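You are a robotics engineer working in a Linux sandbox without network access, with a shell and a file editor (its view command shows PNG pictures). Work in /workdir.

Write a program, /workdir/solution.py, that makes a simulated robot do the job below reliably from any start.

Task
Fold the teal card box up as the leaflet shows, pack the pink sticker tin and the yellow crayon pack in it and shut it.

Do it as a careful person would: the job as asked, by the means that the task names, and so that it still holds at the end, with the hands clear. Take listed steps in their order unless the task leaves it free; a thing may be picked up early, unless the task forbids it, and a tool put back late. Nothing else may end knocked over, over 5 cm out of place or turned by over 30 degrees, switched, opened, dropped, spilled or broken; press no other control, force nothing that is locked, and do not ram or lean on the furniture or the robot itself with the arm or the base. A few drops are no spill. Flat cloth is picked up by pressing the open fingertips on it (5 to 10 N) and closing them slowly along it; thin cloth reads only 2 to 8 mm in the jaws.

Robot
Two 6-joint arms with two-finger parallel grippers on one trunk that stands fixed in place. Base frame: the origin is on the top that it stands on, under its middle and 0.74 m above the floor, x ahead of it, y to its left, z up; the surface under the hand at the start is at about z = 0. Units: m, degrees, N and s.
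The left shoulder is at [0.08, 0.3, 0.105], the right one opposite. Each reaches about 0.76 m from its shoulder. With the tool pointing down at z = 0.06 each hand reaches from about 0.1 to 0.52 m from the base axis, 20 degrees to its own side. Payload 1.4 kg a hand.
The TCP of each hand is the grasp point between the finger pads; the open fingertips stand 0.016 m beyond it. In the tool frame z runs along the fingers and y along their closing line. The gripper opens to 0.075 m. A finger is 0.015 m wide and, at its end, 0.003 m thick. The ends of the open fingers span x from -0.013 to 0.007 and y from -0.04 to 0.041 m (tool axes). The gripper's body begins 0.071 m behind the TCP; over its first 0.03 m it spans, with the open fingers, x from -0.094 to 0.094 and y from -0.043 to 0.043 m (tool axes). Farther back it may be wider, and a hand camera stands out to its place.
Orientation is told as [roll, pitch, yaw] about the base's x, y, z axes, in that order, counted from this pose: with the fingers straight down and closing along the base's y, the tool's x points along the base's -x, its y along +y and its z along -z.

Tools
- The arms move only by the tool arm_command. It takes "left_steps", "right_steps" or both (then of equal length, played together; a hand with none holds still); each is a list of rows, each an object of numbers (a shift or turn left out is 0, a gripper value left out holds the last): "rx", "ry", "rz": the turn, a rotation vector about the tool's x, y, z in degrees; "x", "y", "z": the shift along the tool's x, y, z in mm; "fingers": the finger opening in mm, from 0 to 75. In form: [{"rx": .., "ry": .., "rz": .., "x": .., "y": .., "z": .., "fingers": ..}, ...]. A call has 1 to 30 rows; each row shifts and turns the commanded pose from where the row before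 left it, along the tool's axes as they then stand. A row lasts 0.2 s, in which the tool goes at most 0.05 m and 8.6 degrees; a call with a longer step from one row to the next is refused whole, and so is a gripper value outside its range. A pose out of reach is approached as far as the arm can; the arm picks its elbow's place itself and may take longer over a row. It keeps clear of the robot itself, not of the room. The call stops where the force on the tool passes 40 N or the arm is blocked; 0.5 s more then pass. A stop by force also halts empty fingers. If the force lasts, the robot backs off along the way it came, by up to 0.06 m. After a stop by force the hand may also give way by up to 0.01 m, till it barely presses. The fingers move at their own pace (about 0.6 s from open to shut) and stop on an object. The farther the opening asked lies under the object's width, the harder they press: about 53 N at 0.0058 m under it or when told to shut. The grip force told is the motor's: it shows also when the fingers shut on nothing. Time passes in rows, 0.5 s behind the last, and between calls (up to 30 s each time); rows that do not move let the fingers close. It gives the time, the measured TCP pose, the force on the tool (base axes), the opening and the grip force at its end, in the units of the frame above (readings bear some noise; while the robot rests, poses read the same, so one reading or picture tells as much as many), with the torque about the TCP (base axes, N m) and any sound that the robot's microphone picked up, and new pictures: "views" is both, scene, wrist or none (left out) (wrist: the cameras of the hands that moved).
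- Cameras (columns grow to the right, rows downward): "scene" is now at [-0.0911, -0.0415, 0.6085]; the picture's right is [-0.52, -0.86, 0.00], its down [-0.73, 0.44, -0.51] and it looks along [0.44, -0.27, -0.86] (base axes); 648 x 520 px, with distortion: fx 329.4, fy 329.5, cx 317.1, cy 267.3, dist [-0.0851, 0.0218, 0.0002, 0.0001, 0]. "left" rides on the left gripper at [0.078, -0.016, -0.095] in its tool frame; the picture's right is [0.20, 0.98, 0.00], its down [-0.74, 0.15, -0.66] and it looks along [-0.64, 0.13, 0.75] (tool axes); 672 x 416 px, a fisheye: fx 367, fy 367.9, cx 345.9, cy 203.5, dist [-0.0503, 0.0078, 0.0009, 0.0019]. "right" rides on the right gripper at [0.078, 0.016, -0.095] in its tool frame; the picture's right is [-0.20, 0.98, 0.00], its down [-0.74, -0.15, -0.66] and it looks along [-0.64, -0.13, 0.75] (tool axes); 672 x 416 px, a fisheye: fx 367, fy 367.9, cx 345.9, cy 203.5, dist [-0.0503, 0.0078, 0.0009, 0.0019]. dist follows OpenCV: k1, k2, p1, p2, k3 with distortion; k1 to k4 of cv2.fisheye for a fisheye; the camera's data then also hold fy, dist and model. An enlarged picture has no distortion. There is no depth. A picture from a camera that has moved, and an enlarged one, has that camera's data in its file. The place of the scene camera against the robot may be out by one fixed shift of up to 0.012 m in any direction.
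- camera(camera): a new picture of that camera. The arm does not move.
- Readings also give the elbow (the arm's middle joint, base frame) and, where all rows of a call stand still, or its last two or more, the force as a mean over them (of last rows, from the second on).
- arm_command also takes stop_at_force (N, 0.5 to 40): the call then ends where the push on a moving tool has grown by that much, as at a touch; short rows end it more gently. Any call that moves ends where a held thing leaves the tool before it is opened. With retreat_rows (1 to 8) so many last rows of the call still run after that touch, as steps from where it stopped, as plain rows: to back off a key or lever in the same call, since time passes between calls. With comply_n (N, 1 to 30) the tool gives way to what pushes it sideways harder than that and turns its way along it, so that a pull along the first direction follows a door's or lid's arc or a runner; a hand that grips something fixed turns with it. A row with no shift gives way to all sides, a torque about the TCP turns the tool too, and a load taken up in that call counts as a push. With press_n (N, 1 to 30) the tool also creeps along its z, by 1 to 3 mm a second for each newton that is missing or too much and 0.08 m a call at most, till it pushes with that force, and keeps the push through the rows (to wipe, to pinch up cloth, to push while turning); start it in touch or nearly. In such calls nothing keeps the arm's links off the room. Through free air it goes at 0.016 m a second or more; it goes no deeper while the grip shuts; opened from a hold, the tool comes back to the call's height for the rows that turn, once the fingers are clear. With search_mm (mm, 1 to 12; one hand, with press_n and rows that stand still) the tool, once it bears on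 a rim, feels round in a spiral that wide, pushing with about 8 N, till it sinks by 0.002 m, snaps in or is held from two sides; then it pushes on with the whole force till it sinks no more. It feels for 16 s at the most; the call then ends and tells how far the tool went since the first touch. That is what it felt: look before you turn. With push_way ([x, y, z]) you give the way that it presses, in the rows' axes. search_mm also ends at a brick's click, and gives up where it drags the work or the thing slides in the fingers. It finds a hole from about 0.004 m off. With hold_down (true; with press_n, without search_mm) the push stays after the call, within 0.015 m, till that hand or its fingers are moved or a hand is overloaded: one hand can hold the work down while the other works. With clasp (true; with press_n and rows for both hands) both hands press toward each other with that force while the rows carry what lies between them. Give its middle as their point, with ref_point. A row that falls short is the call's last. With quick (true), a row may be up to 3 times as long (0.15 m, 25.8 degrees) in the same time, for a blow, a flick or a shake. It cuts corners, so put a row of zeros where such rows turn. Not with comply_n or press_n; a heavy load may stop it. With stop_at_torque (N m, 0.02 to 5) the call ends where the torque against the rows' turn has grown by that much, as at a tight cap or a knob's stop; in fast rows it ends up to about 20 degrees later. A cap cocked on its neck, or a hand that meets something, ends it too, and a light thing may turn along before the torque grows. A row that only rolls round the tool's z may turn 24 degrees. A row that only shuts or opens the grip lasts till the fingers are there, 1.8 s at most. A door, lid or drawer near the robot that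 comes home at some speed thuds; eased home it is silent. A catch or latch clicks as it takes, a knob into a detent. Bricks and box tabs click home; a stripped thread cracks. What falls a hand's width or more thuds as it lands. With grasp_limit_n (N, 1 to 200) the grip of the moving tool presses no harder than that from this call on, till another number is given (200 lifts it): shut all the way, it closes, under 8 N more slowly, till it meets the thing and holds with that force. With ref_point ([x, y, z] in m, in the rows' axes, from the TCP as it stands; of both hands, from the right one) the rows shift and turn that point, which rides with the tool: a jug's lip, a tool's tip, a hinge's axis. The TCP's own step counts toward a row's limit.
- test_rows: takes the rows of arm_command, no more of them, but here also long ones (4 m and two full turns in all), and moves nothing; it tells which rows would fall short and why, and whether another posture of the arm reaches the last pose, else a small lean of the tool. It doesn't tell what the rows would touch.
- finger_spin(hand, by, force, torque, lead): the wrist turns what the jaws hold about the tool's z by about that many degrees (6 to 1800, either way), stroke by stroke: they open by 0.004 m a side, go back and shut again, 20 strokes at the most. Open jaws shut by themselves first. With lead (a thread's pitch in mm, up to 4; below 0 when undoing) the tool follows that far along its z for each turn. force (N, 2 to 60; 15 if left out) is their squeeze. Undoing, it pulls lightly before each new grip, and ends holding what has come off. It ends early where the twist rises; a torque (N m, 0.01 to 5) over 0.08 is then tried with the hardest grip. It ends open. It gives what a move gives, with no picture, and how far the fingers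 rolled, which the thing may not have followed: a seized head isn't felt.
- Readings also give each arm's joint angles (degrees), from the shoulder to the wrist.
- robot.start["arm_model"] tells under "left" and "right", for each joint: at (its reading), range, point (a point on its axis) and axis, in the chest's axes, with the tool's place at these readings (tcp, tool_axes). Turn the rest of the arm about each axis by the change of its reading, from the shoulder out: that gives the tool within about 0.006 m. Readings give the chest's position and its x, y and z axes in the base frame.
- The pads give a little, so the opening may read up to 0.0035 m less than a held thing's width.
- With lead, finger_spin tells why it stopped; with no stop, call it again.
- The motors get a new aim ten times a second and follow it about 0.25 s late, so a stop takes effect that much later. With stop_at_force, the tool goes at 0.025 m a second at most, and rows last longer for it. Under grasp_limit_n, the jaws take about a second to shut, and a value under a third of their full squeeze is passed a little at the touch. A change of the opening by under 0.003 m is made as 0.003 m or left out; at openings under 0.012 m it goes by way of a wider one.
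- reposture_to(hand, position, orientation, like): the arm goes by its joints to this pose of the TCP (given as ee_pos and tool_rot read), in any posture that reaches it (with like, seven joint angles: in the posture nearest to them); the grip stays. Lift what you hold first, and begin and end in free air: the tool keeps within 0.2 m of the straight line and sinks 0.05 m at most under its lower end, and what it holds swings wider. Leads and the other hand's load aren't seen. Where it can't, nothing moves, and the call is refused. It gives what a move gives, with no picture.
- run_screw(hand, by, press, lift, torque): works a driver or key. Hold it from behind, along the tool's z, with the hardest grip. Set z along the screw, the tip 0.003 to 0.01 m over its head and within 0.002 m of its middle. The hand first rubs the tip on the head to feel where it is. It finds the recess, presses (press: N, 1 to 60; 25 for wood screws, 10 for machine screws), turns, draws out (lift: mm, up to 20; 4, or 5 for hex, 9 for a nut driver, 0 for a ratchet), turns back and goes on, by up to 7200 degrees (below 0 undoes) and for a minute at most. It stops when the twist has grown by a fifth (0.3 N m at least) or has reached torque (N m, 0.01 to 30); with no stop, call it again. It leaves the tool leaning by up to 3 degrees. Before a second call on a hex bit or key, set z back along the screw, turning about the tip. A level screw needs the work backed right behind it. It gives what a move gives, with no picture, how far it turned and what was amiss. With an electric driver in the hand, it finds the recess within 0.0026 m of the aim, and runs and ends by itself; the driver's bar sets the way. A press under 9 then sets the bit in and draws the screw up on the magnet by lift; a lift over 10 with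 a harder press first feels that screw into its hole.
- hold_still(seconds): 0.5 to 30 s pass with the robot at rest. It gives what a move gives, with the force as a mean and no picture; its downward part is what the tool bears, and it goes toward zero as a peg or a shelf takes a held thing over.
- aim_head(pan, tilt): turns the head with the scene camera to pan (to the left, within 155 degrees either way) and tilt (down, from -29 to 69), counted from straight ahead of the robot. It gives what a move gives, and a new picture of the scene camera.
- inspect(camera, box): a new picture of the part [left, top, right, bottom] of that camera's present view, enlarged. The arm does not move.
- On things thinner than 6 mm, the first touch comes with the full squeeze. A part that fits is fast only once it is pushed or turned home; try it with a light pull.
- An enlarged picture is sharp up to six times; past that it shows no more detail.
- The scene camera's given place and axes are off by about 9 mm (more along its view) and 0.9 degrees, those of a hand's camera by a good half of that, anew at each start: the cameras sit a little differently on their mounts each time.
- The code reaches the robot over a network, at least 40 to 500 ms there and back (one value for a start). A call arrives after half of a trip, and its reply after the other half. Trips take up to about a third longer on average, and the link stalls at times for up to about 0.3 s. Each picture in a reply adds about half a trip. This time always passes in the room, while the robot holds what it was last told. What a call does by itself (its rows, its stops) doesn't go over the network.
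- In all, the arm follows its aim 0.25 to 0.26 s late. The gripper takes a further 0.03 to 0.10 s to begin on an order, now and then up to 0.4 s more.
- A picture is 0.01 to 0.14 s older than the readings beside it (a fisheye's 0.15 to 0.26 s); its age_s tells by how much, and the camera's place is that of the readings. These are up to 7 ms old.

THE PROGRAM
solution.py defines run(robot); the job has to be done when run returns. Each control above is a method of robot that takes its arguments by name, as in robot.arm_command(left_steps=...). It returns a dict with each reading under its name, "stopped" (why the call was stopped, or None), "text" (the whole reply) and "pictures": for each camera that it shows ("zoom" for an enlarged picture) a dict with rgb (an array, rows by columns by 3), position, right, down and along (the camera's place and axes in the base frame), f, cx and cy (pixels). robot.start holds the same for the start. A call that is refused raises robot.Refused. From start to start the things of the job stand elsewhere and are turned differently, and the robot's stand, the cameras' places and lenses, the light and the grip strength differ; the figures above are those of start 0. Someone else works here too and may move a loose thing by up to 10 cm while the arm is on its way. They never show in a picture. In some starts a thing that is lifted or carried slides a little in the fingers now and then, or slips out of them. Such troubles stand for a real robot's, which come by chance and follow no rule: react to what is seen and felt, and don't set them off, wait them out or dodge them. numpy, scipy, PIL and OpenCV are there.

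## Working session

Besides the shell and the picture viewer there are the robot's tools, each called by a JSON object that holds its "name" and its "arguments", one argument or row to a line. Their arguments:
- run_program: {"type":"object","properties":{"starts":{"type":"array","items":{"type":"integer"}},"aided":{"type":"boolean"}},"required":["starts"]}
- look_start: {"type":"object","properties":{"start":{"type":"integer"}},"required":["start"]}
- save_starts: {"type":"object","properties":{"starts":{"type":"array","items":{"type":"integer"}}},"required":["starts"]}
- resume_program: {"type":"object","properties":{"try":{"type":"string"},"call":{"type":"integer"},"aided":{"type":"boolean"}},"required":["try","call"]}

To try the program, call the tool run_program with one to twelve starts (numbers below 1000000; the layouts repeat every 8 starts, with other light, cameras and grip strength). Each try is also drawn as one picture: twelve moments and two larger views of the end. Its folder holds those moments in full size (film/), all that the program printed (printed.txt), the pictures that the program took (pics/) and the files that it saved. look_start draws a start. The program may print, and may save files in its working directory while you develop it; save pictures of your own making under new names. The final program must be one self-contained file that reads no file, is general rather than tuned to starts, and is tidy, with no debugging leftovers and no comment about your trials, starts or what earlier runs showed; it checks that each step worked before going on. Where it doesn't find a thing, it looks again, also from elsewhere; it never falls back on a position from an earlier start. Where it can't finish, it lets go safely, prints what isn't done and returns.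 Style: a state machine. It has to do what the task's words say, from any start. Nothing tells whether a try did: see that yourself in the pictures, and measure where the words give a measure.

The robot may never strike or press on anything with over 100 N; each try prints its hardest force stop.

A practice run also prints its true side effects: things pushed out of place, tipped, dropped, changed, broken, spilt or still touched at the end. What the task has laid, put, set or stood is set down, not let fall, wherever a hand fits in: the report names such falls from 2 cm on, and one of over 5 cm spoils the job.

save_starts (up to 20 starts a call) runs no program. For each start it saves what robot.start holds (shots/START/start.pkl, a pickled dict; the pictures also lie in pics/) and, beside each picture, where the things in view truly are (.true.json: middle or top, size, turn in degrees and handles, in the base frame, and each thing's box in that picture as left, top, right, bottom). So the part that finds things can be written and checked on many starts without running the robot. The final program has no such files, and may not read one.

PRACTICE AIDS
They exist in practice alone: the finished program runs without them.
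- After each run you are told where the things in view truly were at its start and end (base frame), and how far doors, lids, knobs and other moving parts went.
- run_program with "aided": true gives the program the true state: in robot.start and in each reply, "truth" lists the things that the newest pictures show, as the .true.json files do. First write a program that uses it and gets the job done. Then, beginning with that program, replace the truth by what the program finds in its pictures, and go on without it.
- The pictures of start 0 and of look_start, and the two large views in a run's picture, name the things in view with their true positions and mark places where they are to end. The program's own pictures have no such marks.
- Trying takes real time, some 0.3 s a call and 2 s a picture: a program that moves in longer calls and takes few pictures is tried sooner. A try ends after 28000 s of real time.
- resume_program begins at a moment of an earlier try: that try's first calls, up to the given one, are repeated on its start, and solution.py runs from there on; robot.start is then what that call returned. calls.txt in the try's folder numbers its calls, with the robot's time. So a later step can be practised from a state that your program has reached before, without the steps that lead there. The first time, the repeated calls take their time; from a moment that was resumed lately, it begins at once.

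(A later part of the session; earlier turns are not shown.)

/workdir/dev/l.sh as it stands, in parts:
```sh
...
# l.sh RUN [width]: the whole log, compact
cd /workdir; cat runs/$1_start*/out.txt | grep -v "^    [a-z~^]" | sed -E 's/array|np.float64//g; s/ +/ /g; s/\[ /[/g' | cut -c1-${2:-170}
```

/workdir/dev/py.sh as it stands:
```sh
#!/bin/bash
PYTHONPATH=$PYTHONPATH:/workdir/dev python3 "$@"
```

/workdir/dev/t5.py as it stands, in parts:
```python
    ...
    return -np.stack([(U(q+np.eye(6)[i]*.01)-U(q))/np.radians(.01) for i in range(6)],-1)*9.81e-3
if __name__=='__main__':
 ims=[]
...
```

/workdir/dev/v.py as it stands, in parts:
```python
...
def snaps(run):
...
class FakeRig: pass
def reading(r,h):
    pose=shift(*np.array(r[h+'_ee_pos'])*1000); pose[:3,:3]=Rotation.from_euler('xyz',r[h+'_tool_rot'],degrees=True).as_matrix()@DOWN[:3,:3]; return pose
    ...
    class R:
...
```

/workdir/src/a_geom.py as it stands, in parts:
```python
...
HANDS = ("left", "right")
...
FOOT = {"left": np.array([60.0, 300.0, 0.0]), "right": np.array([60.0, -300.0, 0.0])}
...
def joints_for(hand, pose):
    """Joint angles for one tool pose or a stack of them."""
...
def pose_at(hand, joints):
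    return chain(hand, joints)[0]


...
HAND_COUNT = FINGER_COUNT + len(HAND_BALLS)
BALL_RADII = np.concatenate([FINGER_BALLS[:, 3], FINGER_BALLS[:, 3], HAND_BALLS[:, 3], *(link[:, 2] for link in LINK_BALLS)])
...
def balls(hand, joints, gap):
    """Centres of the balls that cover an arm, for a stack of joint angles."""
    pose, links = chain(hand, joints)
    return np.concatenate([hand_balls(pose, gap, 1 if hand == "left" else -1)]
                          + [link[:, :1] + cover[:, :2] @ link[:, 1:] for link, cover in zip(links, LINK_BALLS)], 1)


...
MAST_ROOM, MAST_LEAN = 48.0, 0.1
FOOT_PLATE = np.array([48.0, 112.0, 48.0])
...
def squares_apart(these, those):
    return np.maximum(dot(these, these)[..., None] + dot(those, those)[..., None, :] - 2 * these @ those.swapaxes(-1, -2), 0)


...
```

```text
truly, parts that move: teal card box right lid wing turns from 90 (shut) to 0 (open) degrees: 0 at the start, 0 to 172 on the way, 94.2 at the end; teal card box lid flap turns from 90 (shut) to 0 (open) degrees: 0 at the start, 0 to 123.7 on the way, 73.1 at the end; teal card box lid turns from 90 (shut) to 0 (open) degrees: 0 at the start, -10.8 to 76.7 on the way, 43.7 at the end; teal card box right back ear turns from 90 (shut) to 0 (open) degrees: 0 at the start, -72.4 to 172 on the way, 89.2 at the end; teal card box left lid wing turns from 90 (shut) to 0 (open) degrees: 0 at the start, 0 to 172 on the way, 87.7 at the end; teal card box back wall turns from 90 (shut) to 0 (open) degrees: -0 at the start, -1.9 to 90.5 on the way, 49.1 at the end; teal card box inner wall turns from 90 (shut) to 0 (open) degrees: -0 at the start, -0 to 123 on the way, 97.8 at the end; teal card box wall top turns from 90 (shut) to 0 (open) degrees: -0 at the start, -1.8 to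 88 on the way, 81.4 at the end
pack: the yellow crayon pack has been moved
pack: the yellow crayon pack is not in the hand
shut: no clear way for the right arm
shut: no clear way for the right arm
shut: no clear way for the right arm
shut: the lid has withstood 8 tries
Not done: shut

start 23: the program ran to its end; ended at 3267 s after 1107 calls; force stops 4, the hardest at 49 N; side effects: mail box right back ear is still touched; picture: runs/073_start23/film.png
truly, at the start (base frame, m): teal card box middle [0.261, -0.219, 0.002], turned 52.0 degrees; pink sticker tin middle [0.365, -0.549, 0.009], turned 10.0 degrees; teal card box inside top [0.26, -0.218, 0.003], turned 52.0 degrees; yellow crayon pack middle [0.508, -0.425, 0.008], turned 57.0 degrees; teal card box left front ear middle [0.273, -0.38, 0.002], turned to -0.0 degrees (shut 90.0, open 0.0); teal card box left side middle [0.188, -0.315, 0.002], turned to 0.0 degrees (shut 90.0, open 0.0); teal card box left back ear middle [0.103, -0.249, 0.002], turned to 0.0 degrees (shut 90.0, open 0.0); teal card box front wall middle [0.349, -0.287, 0.002], turned to -0.0 degrees (shut 90.0, open 0.0); card box leaflet middle [0.46, -0.025, 0.133], turned -54.0 degrees; teal card box wall top middle [0.375, -0.307, 0.002], turned to -0.0 degrees (shut 90.0, open 0.0); teal card box right lid wing middle [0.154, 0.002, 0.002], turned to 0.0 degrees (shut 90.0, open 0.0); teal card box inner wall middle [0.4, -0.326, 0.002], turned to -0.0 degrees (shut 90.0, open 0.0); teal card box right back ear middle [0.25, -0.058, 0.002], turned to 0.0 degrees (shut 90.0, open 0.0); teal card box back wall middle [0.174, -0.151, 0.002], turned to -0.0 degrees (shut 90.0, open 0.0); teal card box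 left lid wing middle [0.021, -0.171, 0.002], turned to 0.0 degrees (shut 90.0, open 0.0); teal card box right side middle [0.335, -0.124, 0.002], turned to -0.0 degrees (shut 90.0, open 0.0)
truly, at the end (base frame, m): teal card box middle [0.111, -0.08, 0.002], turned 78.0 degrees; pink sticker tin middle [0.365, -0.549, 0.009], turned 10.0 degrees; teal card box inside top [0.11, -0.08, 0.003], turned 78.0 degrees; yellow crayon pack middle [0.517, -0.612, 0.008], turned 59.0 degrees; teal card box right side middle [0.13, 0.012, 0.031], turned to 85.7 degrees (shut 90.0, open 0.0); teal card box right front ear middle [0.203, -0.033, 0.033], turned to 85.2 degrees (shut 90.0, open 0.0); teal card box left front ear middle [0.179, -0.163, 0.035], turned to 80.0 degrees (shut 90.0, open 0.0); card box leaflet middle [0.461, -0.024, 0.133], turned -54.0 degrees; teal card box inner wall middle [0.226, -0.104, 0.071], turned to 63.3 degrees (shut 90.0, open 0.0); teal card box wall top middle [0.236, -0.106, 0.043], turned to 10.9 degrees (shut 90.0, open 0.0); teal card box left side middle [0.092, -0.174, 0.03], turned to 81.0 degrees (shut 90.0, open 0.0); teal card box front wall middle [0.213, -0.101, 0.021], turned to 41.6 degrees (shut 90.0, open 0.0); teal card box right back ear middle [0.052, -0.002, 0.033], turned to 97.4 degrees (shut 90.0, open 0.0); teal card box left back ear middle [0.023, -0.13, 0.035], turned to 93.8 degrees (shut 90.0, open 0.0); teal card box back wall middle [0.003, -0.058, 0.002], turned to -0.0 degrees (shut 90.0, open 0.0); teal card box right lid wing middle [-0.082, 0.072, 0.002], turned to 0.1 degrees (shut 90.0, open 0.0)
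truly, parts that move: teal card box left front ear turns from 90 (shut) to 0 (open) degrees: -0 at the start, -27.5 to 149.2 on the way, 80 at the end; teal card box left side turns from 90 (shut) to 0 (open) degrees: 0 at the start, 0 to 147.4 on the way, 81 at the end; teal card box left back ear turns from 90 (shut) to 0 (open) degrees: 0 at the start, -29 to 172 on the way, 93.8 at the end; teal card box front wall turns from 90 (shut) to 0 (open) degrees: -0 at the start, -0.1 to 90.6 on the way, 41.6 at the end; teal card box wall top turns from 90 (shut) to 0 (open) degrees: -0 at the start, -1.2 to 26.4 on the way, 10.9 at the end; teal card box right lid wing turns from 90 (shut) to 0 (open) degrees: 0 at the start, 0 to 0.6 on the way, 0.1 at the end; teal card box inner wall turns from 90 (shut) to 0 (open) degrees: -0 at the start, -0 to 111.7 on the way, 63.3 at the end; teal card box right back ear turns from 90 (shut) to 0 (open) degrees: 0 at the start, -77.5 to 172 on the way, 97.4 at the end
fold_sides: right arm: stopped in row 8 (right hand): the force on the tool passed its limit at 40 N (the readings are from after the stop); the commanded pose is now the measured one
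fold_sides: right arm: stopped in row 20 (right hand): the force on the tool passed its limit at 40 N (the readings are from after the stop); the commanded pose is now the measured one
roll_inner_wall: right arm: stopped in row 9 (right hand): the force on the tool passed its limit at 48 N (the readings are from after the stop); the commanded pose is now the measured one
roll_inner_wall: right arm: stopped in row 2 (right hand): the force on the tool passed its limit at 49 N (the readings are from after the stop); the commanded pose is now the measured one
roll_inner_wall: the box is not where it was seen
roll_inner_wall: the box is not where it was seen
roll_inner_wall: the box is not where it was seen
roll_inner_wall: the inner wall has not gone down
roll_inner_wall: a panel stands otherwise than it seemed
roll_inner_wall: no hand can reach
roll_inner_wall: right arm: row 13 (row 13: the arm would meet the robot's body; short by 0.013 m and 3.0 degrees)
recover: right arm: row 11 (row 11: the arm would meet the robot's body; short by 0.026 m and 3.0 degrees)
roll_inner_wall: the yellow crayon pack is not under the hand
roll_inner_wall: the inner wall has not gone down
crease_lid_parts: the box is not where it was seen
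recover: the box is not made out
recover: the box is not made out
recover: the box is not made out
recover: the box is not made out
recover: the box is not made out
recover: the box is not made out
recover: the box is not made out
recover: the box is not made out
recover: the box is not made out
recover: the box is not made out
recover: the box is not made out
recover: the box is not made out
recover: the box is not made out
recover: the box is not made out
recover: the box is not made out
recover: the box is not made out
recover: the box is not made out
recover: the box is not made out
recover: the box is not made out
recover: the box is not made out
recover: the box is not made out
recover: the box is not made out
recover: the box is not made out
recover: the box is not made out
recover: no clear way for the left arm
recover: the box is not made out
Not done: crease lid parts, raise back wall, pack, shut
```

```bash
cd /workdir; for s in 16 17 18 19 20 21 22 23; do tail -1 runs/073_start$s/out.txt; grep -o "STATE [0-9]* [0-9]*m" runs/073_start$s/out.txt | tail -1; done; grep -n "" runs/073_start16/out.txt | sed -E 's/array|np.float64//g; s/ +/ /g; s/\[ /[/g' | grep -A22 -m1 "LiftEdge inner" | cut -c1-220
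```

```text
END cpu 43 s
STATE 374 16m
END cpu 908 s
STATE 1209 75m
END cpu 548 s
STATE 1050 56m
END cpu 189 s
STATE 800 37m
END cpu 141 s
STATE 836 39m
END cpu 150 s
STATE 816 37m
END cpu 660 s
STATE 945 56m
END cpu 746 s
STATE 1107 75m
96:-- LiftEdge inner wall 17.7 left (20, 0, -1, 45) call 282
97:STOPPED call 287 [[80.4, 48.4, 0.0, 59.2, 71.6, 88.6, 37.7], [2.2, -3.1, 17.4]] ['perform:2106', 'do:1354']
98:HITCH turn_ears left arm: row 4 (row 4: the arm would meet the robot's body; short by 0.0 m and 0.0 degrees)
99: look 456 0.98 at [249. -10. -44.] err [2.3 2.6 0.7] | | STATE 294 13m
100:-- LiftEdge inner wall 12.4 left (20, 0, -1, 45) call 294
101:STOPPED call 298 [[80.5, 48.8, 0.0, 58.6, 71.9, 88.8, 37.8], [2.4, -1.9, 18.1]] ['perform:2106', 'do:1354']
102:HITCH turn_ears left arm: row 4 (row 4: the arm would meet the robot's body; short by 0.0 m and 0.0 degrees)
103: look 456 0.98 at [249. -10. -44.] err [2.3 2.7 0.7] | | STATE 305 13m
104:-- LiftEdge inner wall 10.1 left (-20, 10, -1, 45) call 305
105:STOPPED call 309 [[80.4, 48.0, 0.0, 57.9, 65.9, 96.5, 37.0], [-0.7, -0.1, 1.6]] ['perform:2106', 'do:1354']
106:HITCH turn_ears left arm: row 1 (row 1: the arm would meet the robot's body; short by 0.0 m and 0.0 degrees)
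107: look 455 0.98 at [249. -10. -44.] err [2.3 2.6 0.7] | | STATE 317 13m
108:-- LiftEdge inner wall 7.5 left (20, 10, -1, 45) call 317
109:STOPPED call 321 [[83.7, 39.0, 0.0, 73.7, 59.1, 96.6, 40.2], [1.0, -1.6, 12.5]] ['perform:2106', 'do:1354']
110:HITCH turn_ears left arm: row 2 (row 2: the arm would meet the robot's body; short by 0.0 m and 0.0 degrees)
111: look 456 0.98 at [249. -10. -44.] err [2.3 2.6 0.7] | | STATE 328 14m
112:-- LiftEdge inner wall 10.4 left (20, 0, -1, 45) call 328
113:STOPPED call 332 [[80.9, 50.1, 0.0, 54.8, 75.2, 90.2, 38.0], [0.3, -1.9, 1.1]] ['perform:2106', 'do:1354']
114:HITCH turn_ears left arm: row 1 (row 1: the arm would meet the robot's body; short by 0.0 m and 0.0 degrees)
115: look 455 0.98 at [249. -10. -44.] err [2.3 2.6 0.7] | | STATE 339 14m
116:-- LiftEdge inner wall 7.6 left (0, 10, -1, 45) call 339
117:STOPPED call 343 [[81.9, 44.2, 0.0, 64.3, 63.6, 96.7, 38.3], [0.6, -0.6, 0.8]] ['perform:2106', 'do:1354']
118:HITCH turn_ears left arm: row 1 (row 1: the arm would meet the robot's body; short by 0.0 m and 0.0 degrees)
```

```bash
cd /workdir && sed -n 1352,1355p solution.py; cat > /tmp/b.py <<'EOF'
from v import *
import glob,ast
for f in sorted(glob.glob('/workdir/runs/07[23]_start*/out.txt')):
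    L=open(f).read().split('\n'); last=None
    for i,l in enumerate(L):
        if l.startswith('STOPPED') and i+1<len(L) and "robot's body" in L[i+1]:
            h='left' if 'left arm' in L[i+1] else 'right'; j=ast.literal_eval(l[l.index('[['):l.index(']]')+2])[0]
            q=np.array([-j[0],j[1],j[3],j[4],90-j[5],0.])
            print(f.split('/')[-2],h,j,l[l.index(']]')+3:],L[i+1].split('short by')[1])
EOF
dev/py.sh /tmp/b.py; head -c 1500 runs/073_start16/calls.txt; sed -n 285,289p runs/073_start16/calls.txt | cut -c1-300
```

```text
        job.register(arm)
        arm.move([shift(z=20) @ landing, shift(z=5) @ landing])
        arm.stay(7, press_n=self.PUSH)
        self.level(arm, pivot[:3, 0])
073_start16 left [80.4, 48.4, 0.0, 59.2, 71.6, 88.6, 37.7] ['perform:2106', 'do:1354']  0.0 m and 0.0 degrees)
073_start16 left [80.5, 48.8, 0.0, 58.6, 71.9, 88.8, 37.8] ['perform:2106', 'do:1354']  0.0 m and 0.0 degrees)
073_start16 left [80.4, 48.0, 0.0, 57.9, 65.9, 96.5, 37.0] ['perform:2106', 'do:1354']  0.0 m and 0.0 degrees)
073_start16 left [83.7, 39.0, 0.0, 73.7, 59.1, 96.6, 40.2] ['perform:2106', 'do:1354']  0.0 m and 0.0 degrees)
073_start16 left [80.9, 50.1, 0.0, 54.8, 75.2, 90.2, 38.0] ['perform:2106', 'do:1354']  0.0 m and 0.0 degrees)
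073_start16 left [81.9, 44.2, 0.0, 64.3, 63.6, 96.7, 38.3] ['perform:2106', 'do:1354']  0.0 m and 0.0 degrees)
073_start16 left [81.5, 43.6, 0.0, 66.1, 62.1, 95.5, 38.0] ['perform:2106', 'do:1354']  0.0 m and 0.0 degrees)
073_start16 left [80.8, 49.4, 0.0, 56.5, 74.1, 90.1, 38.2] ['perform:2106', 'do:1354']  0.0 m and 0.0 degrees)
073_start18 left [87.4, -20.3, 0.0, 160.5, -1.7, 154.3, 82.2] ['travel:2506', 'travel:517']  0.005 m and 3.0 degrees)
073_start18 right [-16.8, -28.3, 0.0, 152.8, 51.8, 31.7, 0.9] ['perform:2106', 'do:1706']  0.004 m and 0.0 degrees)
073_start21 right [-95.1, -24.7, 0.0, 134.3, 75.8, 103.0, 104.9] ['perform:2106', 'do:1772']  0.003 m and 0.0 degrees)
073_start23 right [133.1, 10.6, 0.0, 62.6, 44.6, 85.8, -61.5] ['travel:2506', 'travel:517']  0.013 m and 3.0 degrees)
073_start23 right [131.5, -16.4, 0.0, 88.5, 20.8, 65.4, -37.5] ['travel:2506', 'travel:517']  0.026 m and 3.0 degrees)
1 0.1 s camera
2 2.6 s aim_head
3 5.1 s aim_head
4 6.8 s aim_head
5 10.2 s reposture_to
6 12.8 s arm_command
7 13.7 s reposture_to
8 16.7 s arm_command
9 17.8 s aim_head
10 18.1 s inspect
11 23.6 s arm_command
12 24.6 s arm_command
13 32.3 s arm_command
14 35.5 s arm_command
15 36.6 s arm_command
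16 40.2 s arm_command
17 41.2 s arm_command
18 47.5 s arm_command
19 48.5 s arm_command
20 53.3 s arm_command
21 54.4 s arm_command
22 61.3 s arm_command
23 67.6 s arm_command
24 68.6 s arm_command
25 76.2 s arm_command
26 77.7 s arm_command
27 78.7 s arm_command
28 86.3 s arm_command
29 91.0 s arm_command
30 92.0 s arm_command
31 99.8 s arm_command
32 100.9 s arm_command
33 101.9 s arm_command
34 109.7 s arm_command
35 110.8 s arm_command
36 117.5 s arm_command
37 117.9 s camera
38 118.3 s inspect
39 118.5 s camera
40 122.7 s arm_command
41 123.8 s arm_command
42 127.7 s arm_command
43 127.8 s camera
44 130.0 s arm_command
45 131.0 s arm_command
46 134.6 s arm_command
47 139.7 s arm_command
48 140.8 s arm_command
49 142.0 s arm_command
50 144.0 s arm_command
51 145.3 s arm_command
52 151.5 s arm_command
53 154.5 s arm_command
54 155.8 s arm_command
55 157.0 s arm_command
56 157.8 s reposture_to
57 163.2 s arm_command
58 163.4 s inspect
59 168.2 s arm_command
60 169.2 s arm_command
61 170.5 s arm_command
62 172.5 s arm_command
63 173.7 s arm_command
64 179.9 s arm_command
65 183.0 s arm_command
66 184.2 s arm_command
67 185.4 s arm_command
68 186.3 s reposture_to
69 191.7 s arm_comma285 709.4 s arm_command
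286 710.6 s arm_command
287 712.0 s arm_command
288 712.9 s arm_command
289 714.1 s arm_command
```

```bash
cd /workdir && cat > /tmp/b.py <<'EOF'
from v import *
import glob,ast
S=snaps('073_start16')
for s in S[20:60:13]:
  for h in HANDS: print(h,s[2][h+'_joint angles'],joints_for(h,reading(s[2],h)))
del S
def q6(h,j):
    m=-1 if h=='left' else 1
    return np.array([m*j[0],j[1],j[3],j[4],m*(j[5]-90),m*j[6]])
EOF
dev/py.sh /tmp/b.py
```

```text
left [-19.7, -10.5, 0.0, 95.7, 77.1, 87.8, 0.5] [ 19.7 -10.4  95.7  77.1  -2.3  -0.5]
right [-71.3, -10.4, 0.0, 95.8, 80.8, 88.6, 1.2] [-71.3 -10.4  95.7  80.8   1.4   1.2]
left [83.5, 24.3, 0.0, 91.0, 47.9, 87.1, -1.1] [-83.5  24.3  91.   47.9  -2.9   1.1]
right [16.2, 20.7, 0.0, 99.0, 82.5, 84.9, 102.0] [ 16.1  20.7  99.   82.5   5.1 102. ]
left [91.6, -22.1, 0.0, 143.9, 36.8, 111.3, -39.2] [-91.6 -22.2 143.9  36.8  21.3  39.2]
right [48.3, 36.6, 0.0, 79.2, 58.8, 76.4, -61.4] [ 48.4  36.6  79.1  58.8  13.6 -61.3]
left [-19.5, -10.6, 0.0, 94.7, 77.9, 87.2, 0.9] [ 19.5 -10.5  94.6  78.   -2.7  -0.8]
right [-60.7, -10.2, 0.0, 95.7, 80.4, 89.1, 1.5] [-60.7 -10.1  95.6  80.5   0.9   1.4]
```

```bash
cd /workdir && cat > /tmp/b.py <<'EOF'
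from v import *
import glob,ast
def q6(h,j):
    m=-1 if h=='left' else 1
    return np.array([m*j[0],j[1],j[3],j[4],m*(90-j[5]),m*j[6]])
def feats(h,q,gap=75):
    B=balls(h,q[None],gap)[0]; R=BALL_RADII
    mast=np.hypot(B[:,0]+MAST_LEAN*B[:,2],B[:,1])-MAST_ROOM-R; k=mast.argmin()
    g=B[:HAND_COUNT]; out='mast %.0f ball %d at %s'%(mast[k],k,B[k].round())
    own=np.sqrt(squares_apart(B[None,HAND_COUNT:HAND_COUNT+5],g[None]).min(1))[0]-66-R[:HAND_COUNT]; out+=' own %.0f'%own.min()
    for n in HANDS:
        f=np.linalg.norm(np.maximum(np.abs(g-FOOT[n])-FOOT_PLATE,0),axis=-1)-R[:HAND_COUNT]; k=f.argmin(); out+=' foot%s %.0f b%d %s'%(n[0],f[k],k,g[k].round())
    return out
if __name__=='__main__':
  for f in sorted(glob.glob('/workdir/runs/0[67]?_start*/out.txt')):
    L=open(f).read().split('\n'); last=None
    for i,l in enumerate(L):
        if l.startswith('STOPPED') and '[[' in l and i+1<len(L) and "robot's body" in L[i+1]:
            h='left' if 'left arm' in L[i+1] else 'right'; j=ast.literal_eval(l[l.index('[['):l.index(']]')+2])[0]
            q=q6(h,j); print(f.split('/')[-2][4:],h,q.round(),'tcp',pose_at(h,q)[:3,3].round(),feats(h,q),L[i+1].split('short by')[1][:9])
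EOF
dev/py.sh /tmp/b.py
```

```text
start16 left [-80.  48.  59.  72.  -1. -38.] tcp [ 102. -137.   23.] mast 30 ball 31 at [ 31. -90. 128.] own 162 footl 267 b31 [ 31. -90. 128.] footr -6 b14 [  94. -190.   54.]  0.0 m an
start16 left [-80.  49.  59.  72.  -1. -38.] tcp [ 102. -137.   23.] mast 30 ball 31 at [ 30. -91. 127.] own 162 footl 268 b31 [ 30. -91. 127.] footr -6 b14 [  94. -191.   54.]  0.0 m an
start16 left [-80.  48.  58.  66.   6. -37.] tcp [ 131. -163.   27.] mast 49 ball 31 at [  44. -106.  114.] own 181 footl 279 b31 [  44. -106.  114.] footr -9 b11 [ 105. -196.   37.]  0.0 m an
start16 left [-84.  39.  74.  59.   7. -40.] tcp [  99. -135.   26.] mast 11 ball 31 at [ 13. -77. 113.] own 193 footl 251 b31 [ 13. -77. 113.] footr 2 b14 [  85. -184.   61.]  0.0 m an
start16 left [-81.  50.  55.  75.   0. -38.] tcp [ 103. -138.   29.] mast 32 ball 31 at [ 29. -93. 133.] own 157 footl 272 b31 [ 29. -93. 133.] footr -2 b12 [  87. -182.   43.]  0.0 m an
start16 left [-82.  44.  64.  64.   7. -38.] tcp [ 116. -151.   29.] mast 33 ball 31 at [ 30. -94. 115.] own 185 footl 268 b31 [ 30. -94. 115.] footr -8 b12 [  98. -192.   45.]  0.0 m an
start16 left [-82.  44.  66.  62.   6. -38.] tcp [ 116. -150.   25.] mast 31 ball 31 at [ 31. -92. 114.] own 187 footl 265 b31 [ 31. -92. 114.] footr -8 b12 [  98. -191.   43.]  0.0 m an
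start16 left [-81.  49.  56.  74.   0. -38.] tcp [ 103. -136.   27.] mast 31 ball 31 at [ 29. -92. 131.] own 159 footl 270 b31 [ 29. -92. 131.] footr -3 b14 [  95. -190.   57.]  0.0 m an
start18 left [-87. -20. 160.  -2.  64. -82.] tcp [202.  56.  60.] mast 10 ball 31 at [72. 25. 39.] own 77 footl 75 b26 [135. 105.  74.] footr 191 b31 [72. 25. 39.]  0.005 m 
start18 right [-17. -28. 153.  52.  58.   1.] tcp [ 194. -192.   85.] mast 174 ball 37 at [ -41. -270.  337.] own -23 footl 364 b0 [ 202. -163.  113.] footr 62 b15 [ 182. -259.   67.]  0.004 m 
start21 right [-95. -25. 134.  76. -13. 105.] tcp [  51. -449.   73.] mast 138 ball 37 at [  68. -210.  345.] own 0 footl 571 b17 [  24. -388.  142.] footr 11 b9 [  62. -410.   64.]  0.003 m 
start23 right [133.  11.  63.  45.   4. -62.] tcp [-256.   76.  361.] mast 29 ball 31 at [-124.   44.  358.] own 246 footl 346 b31 [-124.   44.  358.] footr 389 b31 [-124.   44.  358.]  0.013 m 
start23 right [132. -16.  88.  21.  25. -38.] tcp [-235.  -34.  444.] mast 26 ball 31 at [-122.  -44.  370.] own 252 footl 397 b31 [-122.  -44.  370.] footr 355 b31 [-122.  -44.  370.]  0.026 m 
```

```bash
cd /workdir && cat > dev/g.sh <<'EOF'
#!/bin/bash
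# g.sh RUN_startS 'pattern' N [width]: N lines from the first match on
cd /workdir; sed -E 's/array|np.float64//g; s/ +/ /g; s/\[ /[/g; s/\. / /g; s/\.\]/]/g; s/stopped in row/row/; s/the force on the tool passed its limit at//; s/\(the readings.*//' runs/$1/out.txt | awk -v p="$2" -v n=$3 '$0~p&&!f{f=1} f&&n-->0' | cut -c1-${4:-200}
EOF
chmod +x dev/g.sh; dev/g.sh 073_start17 "RollInner" 30
```

```text
-- RollInnerWall inner wall 9.3 right (-45, -24, 1) [90.4 20 ] [75 -76] call 376
 hold l tip [90.8 21.6 35.3] lag [-0.5 0.2 0 ] F [-3.4 1.3 12.2] gap 2.0 box 246 118 2 0 rs=92 rfe=88
STOPPED call 386 [[69.8, 12.1, 0.0, 105.0, 45.5, 108.6, 67.2], [-2.7, -7.3, 15.1]] ['perform:2106', 'do:1467']
HITCH roll_inner_wall right arm: row 11 (right hand):  42 N 
 look 522 0.94 at [235 126 -2] err [12.1 -0.3 0.3] | rs=89 ls=80 rfe=87 fw=51 iw=52 | STATE 397 18m
-- RollInnerWall inner wall 9.9 right (-20, -24, 1) [90.4 20 ] [75 -76] call 397
 hold l tip [91.2 19.3 34.8] lag [-1 -1.6 0 ] F [1.5 -0.3 13.1] gap 2.0 box 233 126 -2 0 rs=92 rfe=89
 down r tip [-16 -62 35.1] lag [1.3 5.7 12.5] F [-2.3 -4 23.7] gap 39.3 box 233 126 -2 0 rs=92 rfe=90 iw=114 fw=90 wt=18 lfe=90 ls=83
 squeezed r tip [-15.2 -68.4 35.1] lag [2.1 9.6 12.5] F [-2.5 -0.3 23.8] gap 28.7 box 233 126 -2 0 rs=92 rfe=90 iw=116 fw=90 wt=27 lfe=90 ls=84
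 pressed l tip [77 -77 63.5] lag [-0 -1 0.1] F [4.4 0.4 19.7] gap 0.0 box 233 126 -2 1 rs=92 rfe=90 iw=120 fw=90 wt=59 lfe=90 ls=88
 pressed l tip [75.4 -76.1 58.2] lag [-1.7 -0.1 0.2] F [4.8 1.4 28.7] gap 0.0 box 233 126 -2 1 rs=92 rfe=90 iw=120 fw=90 wt=60 lfe=90 ls=88
 pressed l tip [75.2 -76.1 57.5] lag [-1.9 -0.1 0.2] F [5 1.8 29.9] gap 0.0 box 233 126 -2 1 rs=92 rfe=90 iw=119 fw=90 wt=60 lfe=90 ls=88
 pressed l tip [77 -76.9 64.5] lag [-0.1 -0.9 0.1] F [-0.1 3.1 7.1] gap 0.0 box 233 126 -2 1 rs=92 rfe=90 iw=120 fw=90 wt=60 lfe=90 ls=88
 pressed l tip [77.1 -77 63.4] lag [0.1 -1 0.1] F [4.1 1.7 20.9] gap 0.0 box 233 126 -2 1 rs=92 rfe=90 iw=119 fw=90 wt=60 lfe=90 ls=88
 pressed l tip [75.4 -76 58 ] lag [-1.7 0 0.2] F [3.5 1.9 27.6] gap 0.0 box 233 126 -2 1 rs=92 rfe=90 iw=119 fw=90 wt=60 lfe=90 ls=88
 pressed l tip [75.1 -76.1 57.5] lag [-2 -0.1 0.2] F [4.9 2.2 29.8] gap 0.0 box 233 126 -2 1 rs=92 rfe=90 iw=119 fw=90 wt=61 lfe=90 ls=88
 pressed l tip [77.1 -76.6 64.8] lag [0.1 -0.7 0.1] F [0.2 1.3 6.9] gap 0.0 box 233 126 -2 1 rs=92 rfe=90 iw=119 fw=90 wt=60 lfe=90 ls=88
 pressed l tip [77.2 -76.7 63.2] lag [-0.2 -1.1 0.1] F [3.8 0.4 19.6] gap 0.0 box 233 126 -2 1 rs=92 rfe=90 iw=119 fw=90 wt=61 lfe=90 ls=88
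 pressed l tip [75.7 -75.8 57.8] lag [-1.8 -0.1 0.2] F [3.3 1.9 28.2] gap 0.0 box 233 126 -2 1 rs=92 rfe=90 iw=119 fw=90 wt=61 lfe=90 ls=88
 pressed l tip [75.6 -75.9 57.4] lag [-1.9 -0.2 0.2] F [3.8 2.4 29.9] gap 0.0 box 233 126 -2 1 rs=92 rfe=90 iw=118 fw=90 wt=61 lfe=90 ls=88
 pressed l tip [76.2 -76.9 64.7] lag [0.2 -0.9 0.1] F [-0.7 1.5 6.9] gap 0.0 box 234 126 -2 1 rs=92 rfe=90 iw=119 fw=90 wt=61 lfe=90 ls=88
 pressed l tip [75.8 -77.2 56.6] lag [-1.6 -2.6 0.2] F [3.5 1.8 26.3] gap 0.0 box 233 125 -2 3 rs=91 rfe=90 iw=76 bw=-2 fw=89 wt=85 lfe=90 ls=89
 look 378 0.86 at [233 125 -2] err [12.4 0.2 0.2] rfe+3 iw+24 | ls=86 wt=49 iw=66 | STATE 440 19m
MOVE [262.4 -6.1 15.4] 10.9
-- Carry lid 20.0 left call 440
 register left 80 0.75 [3.2 19.9 -1.1]
 gripped l tip [93.5 1 34.3] lag [0 0 0.8] F [-1 1.6 -0.4] gap 2.6 box 231 125 -2 0 
 unsure 391 0.67
 unsure 391 0.67
 unsure 391 0.67
```

```bash
cd /workdir && for s in 18 19 20 21 22; do echo == $s; dev/g.sh 073_start$s "RollInner" 60 170 | awk '/LiftEdge/{exit} {print}' | grep -v "^ hold\|^MOVE None"; done
```

```text
== 18
-- RollInnerWall inner wall 7.7 right (-45, -24, 1) [90.4 45 ] [75 -76] call 400
 down r tip [-46.6 -64.5 34.2] lag [0.6 3.5 11.6] F [-5.4 -5.3 33.4] gap 41.0 box 237 71 16 0 rs=92 fw=90 iw=110 wt=19 ls=82 lfe=90
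 squeezed r tip [-45.4 -70.7 33 ] lag [1.8 7.6 10.4] F [-8.3 -2.4 29.4] gap 32.3 box 237 71 16 0 rs=92 fw=89 iw=112 wt=28 ls=84 lfe=90
 pressed l tip [71.7 -76.9 67.4] lag [-1.2 -0.5 0.2] F [-0.4 1.1 21.4] gap 0.0 box 237 71 16 0 rs=89 fw=90 iw=120 wt=60 ls=88 lfe=90
SOUND heard click, click
 pressed l tip [70.3 -74.3 59.2] lag [-2.6 2.1 0 ] F [-1.2 1.2 27.2] gap 0.0 box 237 71 16 0 rs=89 fw=90 iw=99 wt=81 ls=89 lfe=90
 look 375 0.95 at [238 70 15] err [6.5 -5.5 -1.8] lfe-11 | rs=89 ls=89 lfe=90 fw=90 wt=91 iw=88 | STATE 426 18m
MOVE [225.8 -93.6 14.9] 11.8
-- Carry lid 20.0 right call 426
 gripped r tip [-93.2 -0.7 32.5] lag [1.2 -2.1 -1 ] F [-0.1 0.5 0 ] gap 2.5 box 241 70 15 0 
 look 427 0.96 at [226 -86 17] err [1 -5.2 -2 ] | | STATE 436 19m
== 19
-- RollInnerWall inner wall 5.2 right (-45, -12, 1) [90.4 20 ] [75 -76] call 395
 closer 206 0.7 159 0.85
 register right 206 0.7 [1.1 -0.2 1.5]
 down r tip [-45.8 -62.3 35.1] lag [-1.8 5.2 12.5] F [1.7 -4.1 25.2] gap 45.8 box 225 100 -8 0 rs=92 rfe=90 iw=109 wt=14 ls=82 fw=90 lfe=90
 squeezed r tip [-44.9 -68.7 34.4] lag [-0.9 9 11.8] F [0.6 -2.8 25.5] gap 35.6 box 225 100 -8 0 rs=92 rfe=90 iw=113 wt=19 ls=83 fw=90 lfe=90
 pressed l tip [74.7 -76.5 64.1] lag [-1.6 -1 -0 ] F [4 0.5 21.3] gap 0.0 box 225 100 -8 1 rs=92 rfe=90 iw=120 wt=60 ls=88 fw=90 lfe=90
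SOUND heard click, click
 pressed l tip [73.2 -74.6 57.3] lag [-3 1 0] F [4.2 1.2 28 ] gap 0.0 box 225 100 -8 0 rs=91 rfe=90 iw=91 wt=89 ls=89 fw=90 lfe=90
 look 389 0.95 at [225 100 -8] err [0.2 3.2 1.7] wt-3 iw+3 | rs=91 ls=90 rfe=90 lfe=90 fw=90 wt=93 iw=87 | STATE 422 18m
MOVE [283.3 49.8 22.2] 11.7
-- Carry lid 20.0 left call 422
 gripped l tip [92.3 0.6 33.8] lag [-0.2 0.5 0.3] F [0.1 0.4 1 ] gap 2.6 box 224 100 -8 0 
 look 380 0.94 at [281 44 21] err [2.2 4.8 1.8] wt-3 | | STATE 432 18m
== 20
-- RollInnerWall inner wall 4.6 right (-45, -24, 1) [90.4 45 ] [75 -76] call 422
STOPPED call 431 [[66.6, 1.5, 0.0, 110.9, 40.9, 97.5, 45.4], [-0.7, -3.9, 7.0]] ['perform:2106', 'do:1467']
HITCH roll_inner_wall right arm: row 28 (right hand):  50 N 
 unsure 446 0.85
 look 447 0.85 at [204 152 19] err [13.2 -0.3 -0.6] | rs=88 fw=45 | STATE 444 19m
MOVE [255.7 179.9 15.3] 2.7
-- Carry lid 20.0 left call 444
 gripped l tip [92.7 0.5 33.9] lag [0.4 0.5 0.4] F [-1.2 -0.1 -0.2] gap 2.4 box 204 152 19 0 
 look 375 0.94 at [242 177 17] err [13.2 -1.5 -0.7] | | STATE 454 20m
-- RollInnerWall inner wall 5.2 right (-45, -24, 1) [90.4 45 ] [75 -76] call 454
STOPPED call 464 [[68.0, 15.8, 0.0, 99.8, 36.8, 99.0, 49.6], [-0.2, -5.0, 11.7]] ['perform:2106', 'do:1467']
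HITCH roll_inner_wall right arm: row 6 (right hand):  43 N 
 unsure 321 0.4
 look 484 0.95 at [218 227 7] err [13.8 -1 -0.6] iw-8 | ls=78 fw=51 iw=42 | STATE 478 21m
-- RollInnerWall inner wall 2.3 right (-45, -12, 1) [90.4 20 ] [75 -76] call 478
 down r tip [-45.6 -60.6 40.5] lag [-1.9 7.3 17.9] F [1.5 -6.3 25.5] gap 47.0 box 217 227 7 0 rs=92 rfe=90 iw=106 fw=90 wt=7 ls=80 lfe=90
 squeezed r tip [-45 -67.5 39.7] lag [-1.3 10.8 17.2] F [-1.3 -3.1 25.4] gap 35.0 box 217 227 7 0 rs=92 rfe=90 iw=111 fw=90 wt=11 ls=82 lfe=90
 pressed l tip [76.1 -76.3 61.8] lag [-0 -0.2 0.1] F [3.8 0.6 20.1] gap 0.0 box 217 227 7 1 rs=91 bw=-2 rfe=90 iw=119 fw=90 wt=60 ls=88 lfe=90
SOUND heard click, click
STOPPED call 499 [[74.6, 44.2, 0.0, 51.0, 80.6, 100.3, 64.0], [-0.7, -1.4, -1.5]] ['do:1490', 'back_off:484']
HITCH roll_inner_wall right arm: row 4 (row 4: the arm would meet the other arm; short by 0.013 m and 0.0 degrees)
STOPPED call 504 [[74.5, 44.1, 0.0, 51.0, 80.5, 100.2, 63.9], [-1.4, -2.5, -0.5]] ['let_go:2126', 'back_off:484']
 look 332 0.95 at [216 227 7] err [14.3 -0.9 -0.4] rfe-6 wt+8 iw-7 | ls=89 rfe=90 lfe=90 fw=90 wt=82 iw=97 | STATE 511 23m
MOVE [302.2 -76 34.5] 6.9
-- Carry lid 18.2 left call 511
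 gripped l tip [92.5 0.5 33.2] lag [1 0.5 -0.3] F [0.1 -0.3 0.6] gap 2.4 box 216 227 7 0 
 look 427 0.94 at [284 -75 35] err [10.3 -1.1 -0.7] wt+8 iw-8 | | STATE 521 23m
== 21
-- RollInnerWall inner wall 11.4 right (-45, -24, 1) [90.4 20 ] [75 -76] call 386
STOPPED call 396 [[63.3, -1.1, 0.0, 119.8, 39.8, 107.6, 73.2], [-1.1, -3.8, 10.1]] ['perform:2106', 'do:1467']
HITCH roll_inner_wall right arm: row 6 (right hand):  46 N 
 unsure 551 0.58
 look 578 0.96 at [281 118 -17] err [7.2 2.9 0.8] iw-6 | rs=92 ls=78 rfe=88 fw=56 wt=7 iw=41 | STATE 409 17m
MOVE [289.6 101.4 -8.6] 3.3
-- Carry lid 20.0 left call 409
 gripped l tip [90.5 0.2 33.5] lag [-1 0.3 0 ] F [-1 -0.6 -1 ] gap 2.4 box 280 119 -17 0 fw=51
 look 570 0.95 at [282 99 -10] err [7.5 3.3 0.7] wt+8 iw-7 | fw=50 | STATE 419 18m
-- RollInnerWall inner wall 4.3 right (-45, -24, 1) [90.4 0 ] [75 -76] call 419
 down r tip [-40.7 -63.4 36.9] lag [1.5 5.3 14.3] F [-2.9 -5.9 26.1] gap 45.2 box 280 100 -10 0 iw=108 wt=10 fw=90 rfe=90 lfe=90 ls=81
 squeezed r tip [-40.2 -69.7 36.9] lag [1.9 9.3 14.3] F [-3.3 -0.8 26.5] gap 34.4 box 280 100 -10 0 iw=111 wt=16 fw=90 lfe=90 ls=82
 pressed l tip [76.6 -76.8 64 ] lag [-1 -0.4 0.1] F [-0.2 1 20.9] gap 0.0 box 280 100 -10 0 iw=119 wt=60 fw=90 rfe=90 lfe=90 ls=88
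SOUND heard click, click
 pressed l tip [74.7 -75.1 55.2] lag [-2.9 1.3 0.1] F [-2.2 1.2 28.2] gap 0.0 box 280 100 -10 0 iw=94 wt=86 fw=90 lfe=90 ls=89
 look 396 0.95 at [280 100 -10] err [7.5 3 0.7] lfe-4 | ls=90 lfe=90 fw=90 wt=92 iw=88 | STATE 447 19m
MOVE [283.3 11.5 18.7] 11.3
-- Carry lid 20.0 left call 447
 register left 67 0.84 [2 0.1 4.9]
 gripped l tip [92.6 0.8 34.3] lag [0.1 0.2 0.8] F [-0.7 -0.1 -0.4] gap 2.4 box 279 100 -10 1 
 look 397 0.97 at [275 10 18] err [7.8 2.9 0.6] | | STATE 457 19m
== 22
-- RollInnerWall inner wall 8.8 right (-45, -24, 1) [90.4 20 ] [75 -76] call 345
 down r tip [-42.8 -67.4 34.9] lag [2.2 0.2 12.3] F [-1.9 -3.1 24.1] gap 33.7 box 295 86 -10 0 iw=106 wt=34 lfe=91 rs=92 fw=90 rfe=90 ls=84
 squeezed r tip [-42 -73.9 32.7] lag [3 4 10.2] F [-2.2 -2.6 19 ] gap 21.3 box 295 86 -10 0 iw=115 wt=43 lfe=90 rs=92 fw=90 rfe=90 ls=86
 pressed l tip [73.3 -76.6 62.7] lag [-1.4 -0.3 -0.2] F [-0.6 1 19.9] gap 0.0 box 295 86 -10 0 iw=120 wt=60 lfe=90 rs=89 fw=90 rfe=90 ls=88
SOUND heard click, click
 pressed l tip [71.6 -74.4 53.5] lag [-3 2 -0.1] F [-2.1 2.8 29.3] gap 0.0 box 295 86 -11 0 iw=100 wt=80 lfe=90 rs=89 fw=90 rfe=90 ls=89
 look 408 0.97 at [296 86 -10] err [-8.5 5.4 1.1] lfe-5 | rs=89 ls=89 fw=90 wt=88 iw=91 | STATE 372 17m
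MOVE [275.7 3.4 17.6] 11.7
-- Carry lid 20.0 left call 372
 register left 66 0.91 [-0.2 1.2 2.5]
 gripped l tip [90.1 1.4 33.3] lag [-0.5 1.5 -0.2] F [1.9 -1.8 3 ] gap 2.4 box 297 86 -11 0 
 look 417 0.96 at [282 0 15] err [-6.4 4.3 1.3] | | STATE 382 18m
```

```bash
cd /workdir && dev/g.sh 073_start22 "Pack " 200 190 | grep -v "^ hold\|^MOVE None\|^ locate\|^ item\|^ down\|^ set\|^ register\|^ closer" | head -75
```

```text
-- Pack pink sticker tin 7.1 right call 619
 gripped r tip [0.5 1.1 11.4] lag [0.5 1.1 -0.4] F [-0.9 -0.9 0.3] gap 53.2 box 276 -47 -25 0 
 look 440 0.94 at [276 -47 -25] err [-5.2 5 1.3] wt+3 iw-3 | | STATE 635 30m
-- Pack yellow crayon pack 9.5 right call 637
HITCH pack the yellow crayon pack has been moved
 look 440 0.95 at [276 -47 -25] err [-5.3 4.9 1.3] wt+3 iw-3 | | STATE 644 30m
-- Pack yellow crayon pack 9.3 right call 645
 gripped r tip [1.1 0.2 6.2] lag [1.1 0.2 -0.9] F [0.2 1.9 0.5] gap 49.5 box 276 -47 -25 0 
row 5 (right hand): the held thing left the tool; the commanded pose is now the measured one
HITCH pack the yellow crayon pack is not in the hand
 look 440 0.94 at [276 -47 -25] err [-5.3 5 1.3] wt+3 iw-3 | | STATE 661 30m
-- Pack yellow crayon pack 8.8 right call 665
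 gripped r tip [-0.6 0.2 6.2] lag [-0.6 0.2 -1.2] F [-0.4 0.5 0.3] gap 49.5 box 276 -47 -25 0 
 look 440 0.95 at [276 -47 -25] err [-5.1 5 1.3] wt+3 iw-3 | | STATE 682 31m
-- TuckFlap lid 11.3 left (0, (110.0), 75, -25, 1) [0 -79] [0 -76.5] call 683
 pushed l tip [-1.7 17.9 149 ] lag [0.3 1.6 -0.1] F [-0.8 2.7 -0.7] gap 0.0 box 286 -39 -23 0 l=37 bw=90
 over l tip [-2.4 1 130.8] lag [-0.5 -1.4 3.1] F [0.3 1.9 1.6] gap 0.0 box 282 -46 -24 0 l=50 bw=90
 taken r tip [-4 -65.1 134.3] lag [-0.9 0.5 2.3] F [2.3 -2.5 1.6] gap 0.0 box 282 -46 -24 0 lf=79 l=56 bw=88
 backing l tip [-1.9 88.4 44.2] lag [-1.5 -1.5 0.2] F [1.7 1 0.6] gap 0.0 box 282 -46 -24 0 lf=79 l=56 bw=87
 poke 57 78 given 0.0 r tip [-1.8 -64.9 125.5] lag [0.4 1 1.5] F [-0.8 -1.2 2 ] gap 0.0 box 281 -46 -24 0 lf=85 l=59 bw=87
 poke 59 94 given 0.1 r tip [-3.3 -62.7 113.4] lag [-0.8 0 1.6] F [3.4 -2.2 2.6] gap 0.0 box 281 -46 -24 0 lf=96 l=62 llw=87 bw=87
 poke 62 107 given 0.3 r tip [-3.8 -59.1 101.7] lag [-1.6 -0.7 0.5] F [1 -1.9 2.7] gap 0.0 box 282 -46 -24 0 lf=110 l=67 llw=88 bw=86
 poke 65 115 given 0.5 r tip [-4 -56.2 94.4] lag [-2.6 -0.9 0.4] F [-0.5 -4.9 3.8] gap 0.0 box 282 -46 -24 0 lf=118 l=70 llw=88 bw=86
 poke 66 116 given 0.6 r tip [-3.9 -55.9 91.6] lag [-3.4 -0.9 0.1] F [-0.3 -3.7 2.5] gap 0.0 box 282 -46 -24 0 lf=120 l=71 rbe=89 llw=88 bw=86 lbe=89
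 poke 71 116 given 0.6 r tip [-2.2 -58.1 78.8] lag [-2.4 -0.8 -0.6] F [0.9 -1 0.9] gap 0.0 box 282 -46 -24 0 lf=120 l=74 rbe=89 llw=88 bw=86 lbe=89
 poke 75 114 given 0.6 r tip [-2.8 -59.4 70.4] lag [-2 -0 0.6] F [-1 -1.8 1.2] gap 0.0 box 282 -46 -24 0 lf=118 l=76 rbe=89 llw=88 bw=86 lbe=89
 eased r tip [-2.5 -70.2 70.4] lag [0.7 0.9 1.1] F [-0.5 0.9 0.1] gap 0.0 box 282 -46 -24 0 lf=100 l=76 rbe=89 llw=88 bw=86 lbe=89
 left r tip [-4.1 -78.5 77.9] lag [0 0.9 0.6] F [0.6 1.1 -1.1] gap 0.0 box 275 -63 -24 0 lf=100 l=43 rbe=89 llw=88 bw=64 lbe=89
 unsure 238 0.59
 look 506 0.96 at [275 -63 -24] err [-6.1 3.7 1.6] wt+4 iw-3 | rbe=89 bw=49 l=42 lf=68 | STATE 713 33m
-- TuckFlap lid 0.2 left (0, (56.42599111146786), 75, -12, 1) [-0 -79] [0 -76.7] call 713
 pushed l tip [0.6 40.8 101.6] lag [-0.9 -1.2 1.1] F [-1.8 0.9 0 ] gap 0.0 box 277 -56 -23 0 l=55 bw=86
 over l tip [0.6 37.1 98.1] lag [-0.8 -1.2 1.7] F [-0 1.2 2.8] gap 0.0 box 277 -56 -23 0 l=59 bw=86
 taken r tip [-0.2 -69.9 127.8] lag [0.3 -0.2 0.9] F [-0.3 -1.7 1.9] gap 0.0 box 277 -56 -23 0 lf=72 l=60 bw=86
 backing l tip [0.5 92 44.9] lag [-0.2 -0.5 0.9] F [2.4 1.8 0.9] gap 0.0 box 273 -65 -24 0 lf=85 l=59 bw=83
 poke 57 78 given 0.0 r tip [-0.1 -60.3 124.4] lag [0.3 0.5 0.4] F [1.7 -1 2.7] gap 0.0 box 273 -65 -23 0 lf=87 l=60 bw=83
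 poke 59 94 given 0.2 r tip [-0.3 -55.9 114.7] lag [0.3 1.1 1.8] F [1.4 -2.1 1.9] gap 0.0 box 273 -65 -23 0 lf=99 l=62 bw=84
 poke 62 107 given 0.2 r tip [0.6 -54.4 102 ] lag [-0.2 0.6 1.1] F [0.7 -2.4 1.5] gap 0.0 box 273 -64 -24 0 lf=110 l=65 bw=84
 poke 65 115 given 0.3 r tip [0.2 -51.5 93.7] lag [-1 0.9 0.3] F [0.5 -4 2.1] gap 0.0 box 273 -64 -24 0 lf=118 l=68 bw=85
 poke 66 116 given 0.3 r tip [-0.4 -52.6 92.6] lag [-1.6 0.8 0.9] F [-0.3 -2.7 2.2] gap 0.0 box 274 -64 -24 0 lf=118 l=68 bw=85
 poke 71 116 given 0.3 r tip [0.5 -56.2 80.2] lag [-1.6 0.2 1.6] F [-0.4 -1.2 1.3] gap 0.0 box 274 -63 -24 0 lf=118 l=72 bw=86
 poke 75 114 given 0.2 r tip [0.8 -58.6 68.1] lag [-1.4 -0.7 0.5] F [-1.2 -2.9 2.2] gap 0.0 box 274 -63 -24 0 lf=117 l=77 bw=86
 eased r tip [0.6 -70.3 69.8] lag [-0 1.3 0.6] F [0.4 -1 -0.7] gap 0.0 box 274 -63 -24 0 lf=98 l=76 bw=86
 left r tip [-1.9 -77.5 76.8] lag [-0.2 0.6 -0.5] F [1 0.9 -0.5] gap 0.0 box 267 -81 -23 0 lf=98 l=44 bw=64
 unsure 385 0.62
 look 482 0.94 at [266 -81 -23] err [-4.8 3.7 0.9] wt+5 iw-4 llw+3 | | STATE 741 35m
MOVE [191.3 -6 -28.5] -0.9
-- Carry lid 20.0 right call 741
 no way right [58.6 74.8 232.9 550.5 25.1 148.9 75.6 69.7 125.5 114.9 78.4 72.9 71.9 105.2 16.4 -12.1 130.7 -5.2 63 48.5 35.4 326.2]
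HITCH shut no clear way for the right arm
 look 451 0.92 at [266 -81 -23] err [-4.7 3.6 0.8] wt+5 iw-4 | | STATE 742 36m
-- TuckFlap lid -1.0 left (0, (36.176746859347524), 60, -12, 1) [0 -79] [0 -76.7] call 742
 pushed l tip [2.3 56.4 87.7] lag [-0.7 -0.4 1.4] F [-0.7 1.9 -0.6] gap 0.0 box 269 -73 -22 0 l=54 bw=87
 over l tip [1.6 55.1 87.2] lag [-1 -1 2.7] F [0.6 1.2 1.1] gap 0.0 box 269 -74 -22 0 l=55 bw=88
 taken r tip [1 -67 127.6] lag [-0.3 0.6 1 ] F [-0.4 -0.3 0.6] gap 0.0 box 268 -74 -22 0 lf=79 l=58 bw=86
 backing l tip [1.6 91.4 45.9] lag [-0.1 -0.3 1.9] F [1.7 2.9 0.4] gap 0.0 box 266 -81 -23 0 lf=87 l=59 bw=83
 poke 57 78 given 0.0 r tip [0.9 -58.5 125.3] lag [-0.7 0 1.2] F [0.8 -1.1 2.5] gap 0.0 box 266 -81 -23 0 lf=90 l=59 bw=83
 poke 59 94 given 0.2 r tip [1 -54.1 114 ] lag [-1.3 0.2 1.9] F [0.1 -2 0.9] gap 0.0 box 266 -81 -23 0 lf=104 l=61 bw=84
 poke 62 107 given 0.3 r tip [1.1 -52.1 102.2] lag [-2.1 -0.2 1.3] F [0.1 -1.6 2.7] gap 0.0 box 266 -80 -23 0 lf=115 l=64 bw=84
 poke 65 115 given 0.3 r tip [1.4 -50.8 93.7] lag [-2.6 -1.3 0.5] F [0.5 -3.1 1.7] gap 0.0 box 266 -80 -23 0 lf=120 l=67 bw=85
 poke 66 116 given 0.3 r tip [1.4 -49.6 92.3] lag [-3 -1.1 0.8] F [0.5 -2.5 1.3] gap 0.0 box 266 -80 -23 0 lf=122 l=68 bw=85
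 poke 71 116 given 0.3 r tip [2.1 -53.2 79.2] lag [-2.2 -0.9 0.5] F [-0.6 -0.7 1.1] gap 0.0 box 267 -79 -23 0 lf=123 l=71 bw=86
 poke 75 114 given 0.3 r tip [2.1 -55.5 68.6] lag [-1.4 -0.8 -0.2] F [1.8 -1.1 1.4] gap 0.0 box 267 -79 -23 0 lf=119 l=73 bw=86
 eased r tip [1.9 -72.5 68.8] lag [0.4 0.1 -0.5] F [2.3 -0.5 0.8] gap 0.0 box 267 -79 -23 0 lf=99 l=73 bw=86
 left r tip [0.1 -79.1 75.9] lag [-0.7 0.3 -1.4] F [-1.9 1.4 -0.4] gap 0.0 box 259 -96 -22 0 lf=99 bw=64
 unsure 427 0.52
 look 432 0.93 at [259 -96 -22] err [-4.8 2.7 0.6] lbe-3 wt+5 iw-4 | lf=71 | STATE 770 39m
-- TuckFlap lid -2.4 left (45, (49.626884917503006), 45, 0, 1) [0 -79] [-0 -76.5] call 770
 pushed l tip [43.1 45.4 96.3] lag [-1.3 -0.7 1.5] F [-3.2 1.4 -0.5] gap 0.0 box 262 -90 -22 0 l=56 bw=85
 over l tip [43.2 43.5 94.7] lag [-1.2 -0.5 2.2] F [-1.9 1.7 1.3] gap 0.0 box 262 -90 -22 0 l=58 bw=85
 taken r tip [-0.4 -68 125.2] lag [0.2 -0 0.1] F [-0.4 -1.9 2.5] gap 0.0 box 262 -90 -22 0 lf=81 l=60 bw=84
 backing l tip [-1.5 91.1 44.5] lag [-0.7 -0.2 0.5] F [1.6 1.8 1 ] gap 0.0 box 259 -98 -22 0 lf=91 l=59 bw=83
 poke 57 78 given 0.3 r tip [-0.7 -58.5 124.3] lag [0.1 0.4 0.2] F [0.3 -1.3 1.6] gap 0.0 box 259 -98 -22 0 lf=92 l=59 bw=83
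 poke 59 94 given 0.4 r tip [-0.8 -54.6 114.7] lag [0.1 0.7 1.7] F [0.7 -2.8 2.3] gap 0.0 box 259 -98 -22 0 lf=105 l=61 bw=83
 poke 62 107 given 0.5 r tip [-0.8 -52.3 102.4] lag [-0.2 0.7 1.3] F [0.7 -1.7 1.2] gap 0.0 box 259 -97 -22 0 lf=117 l=64 bw=84
```

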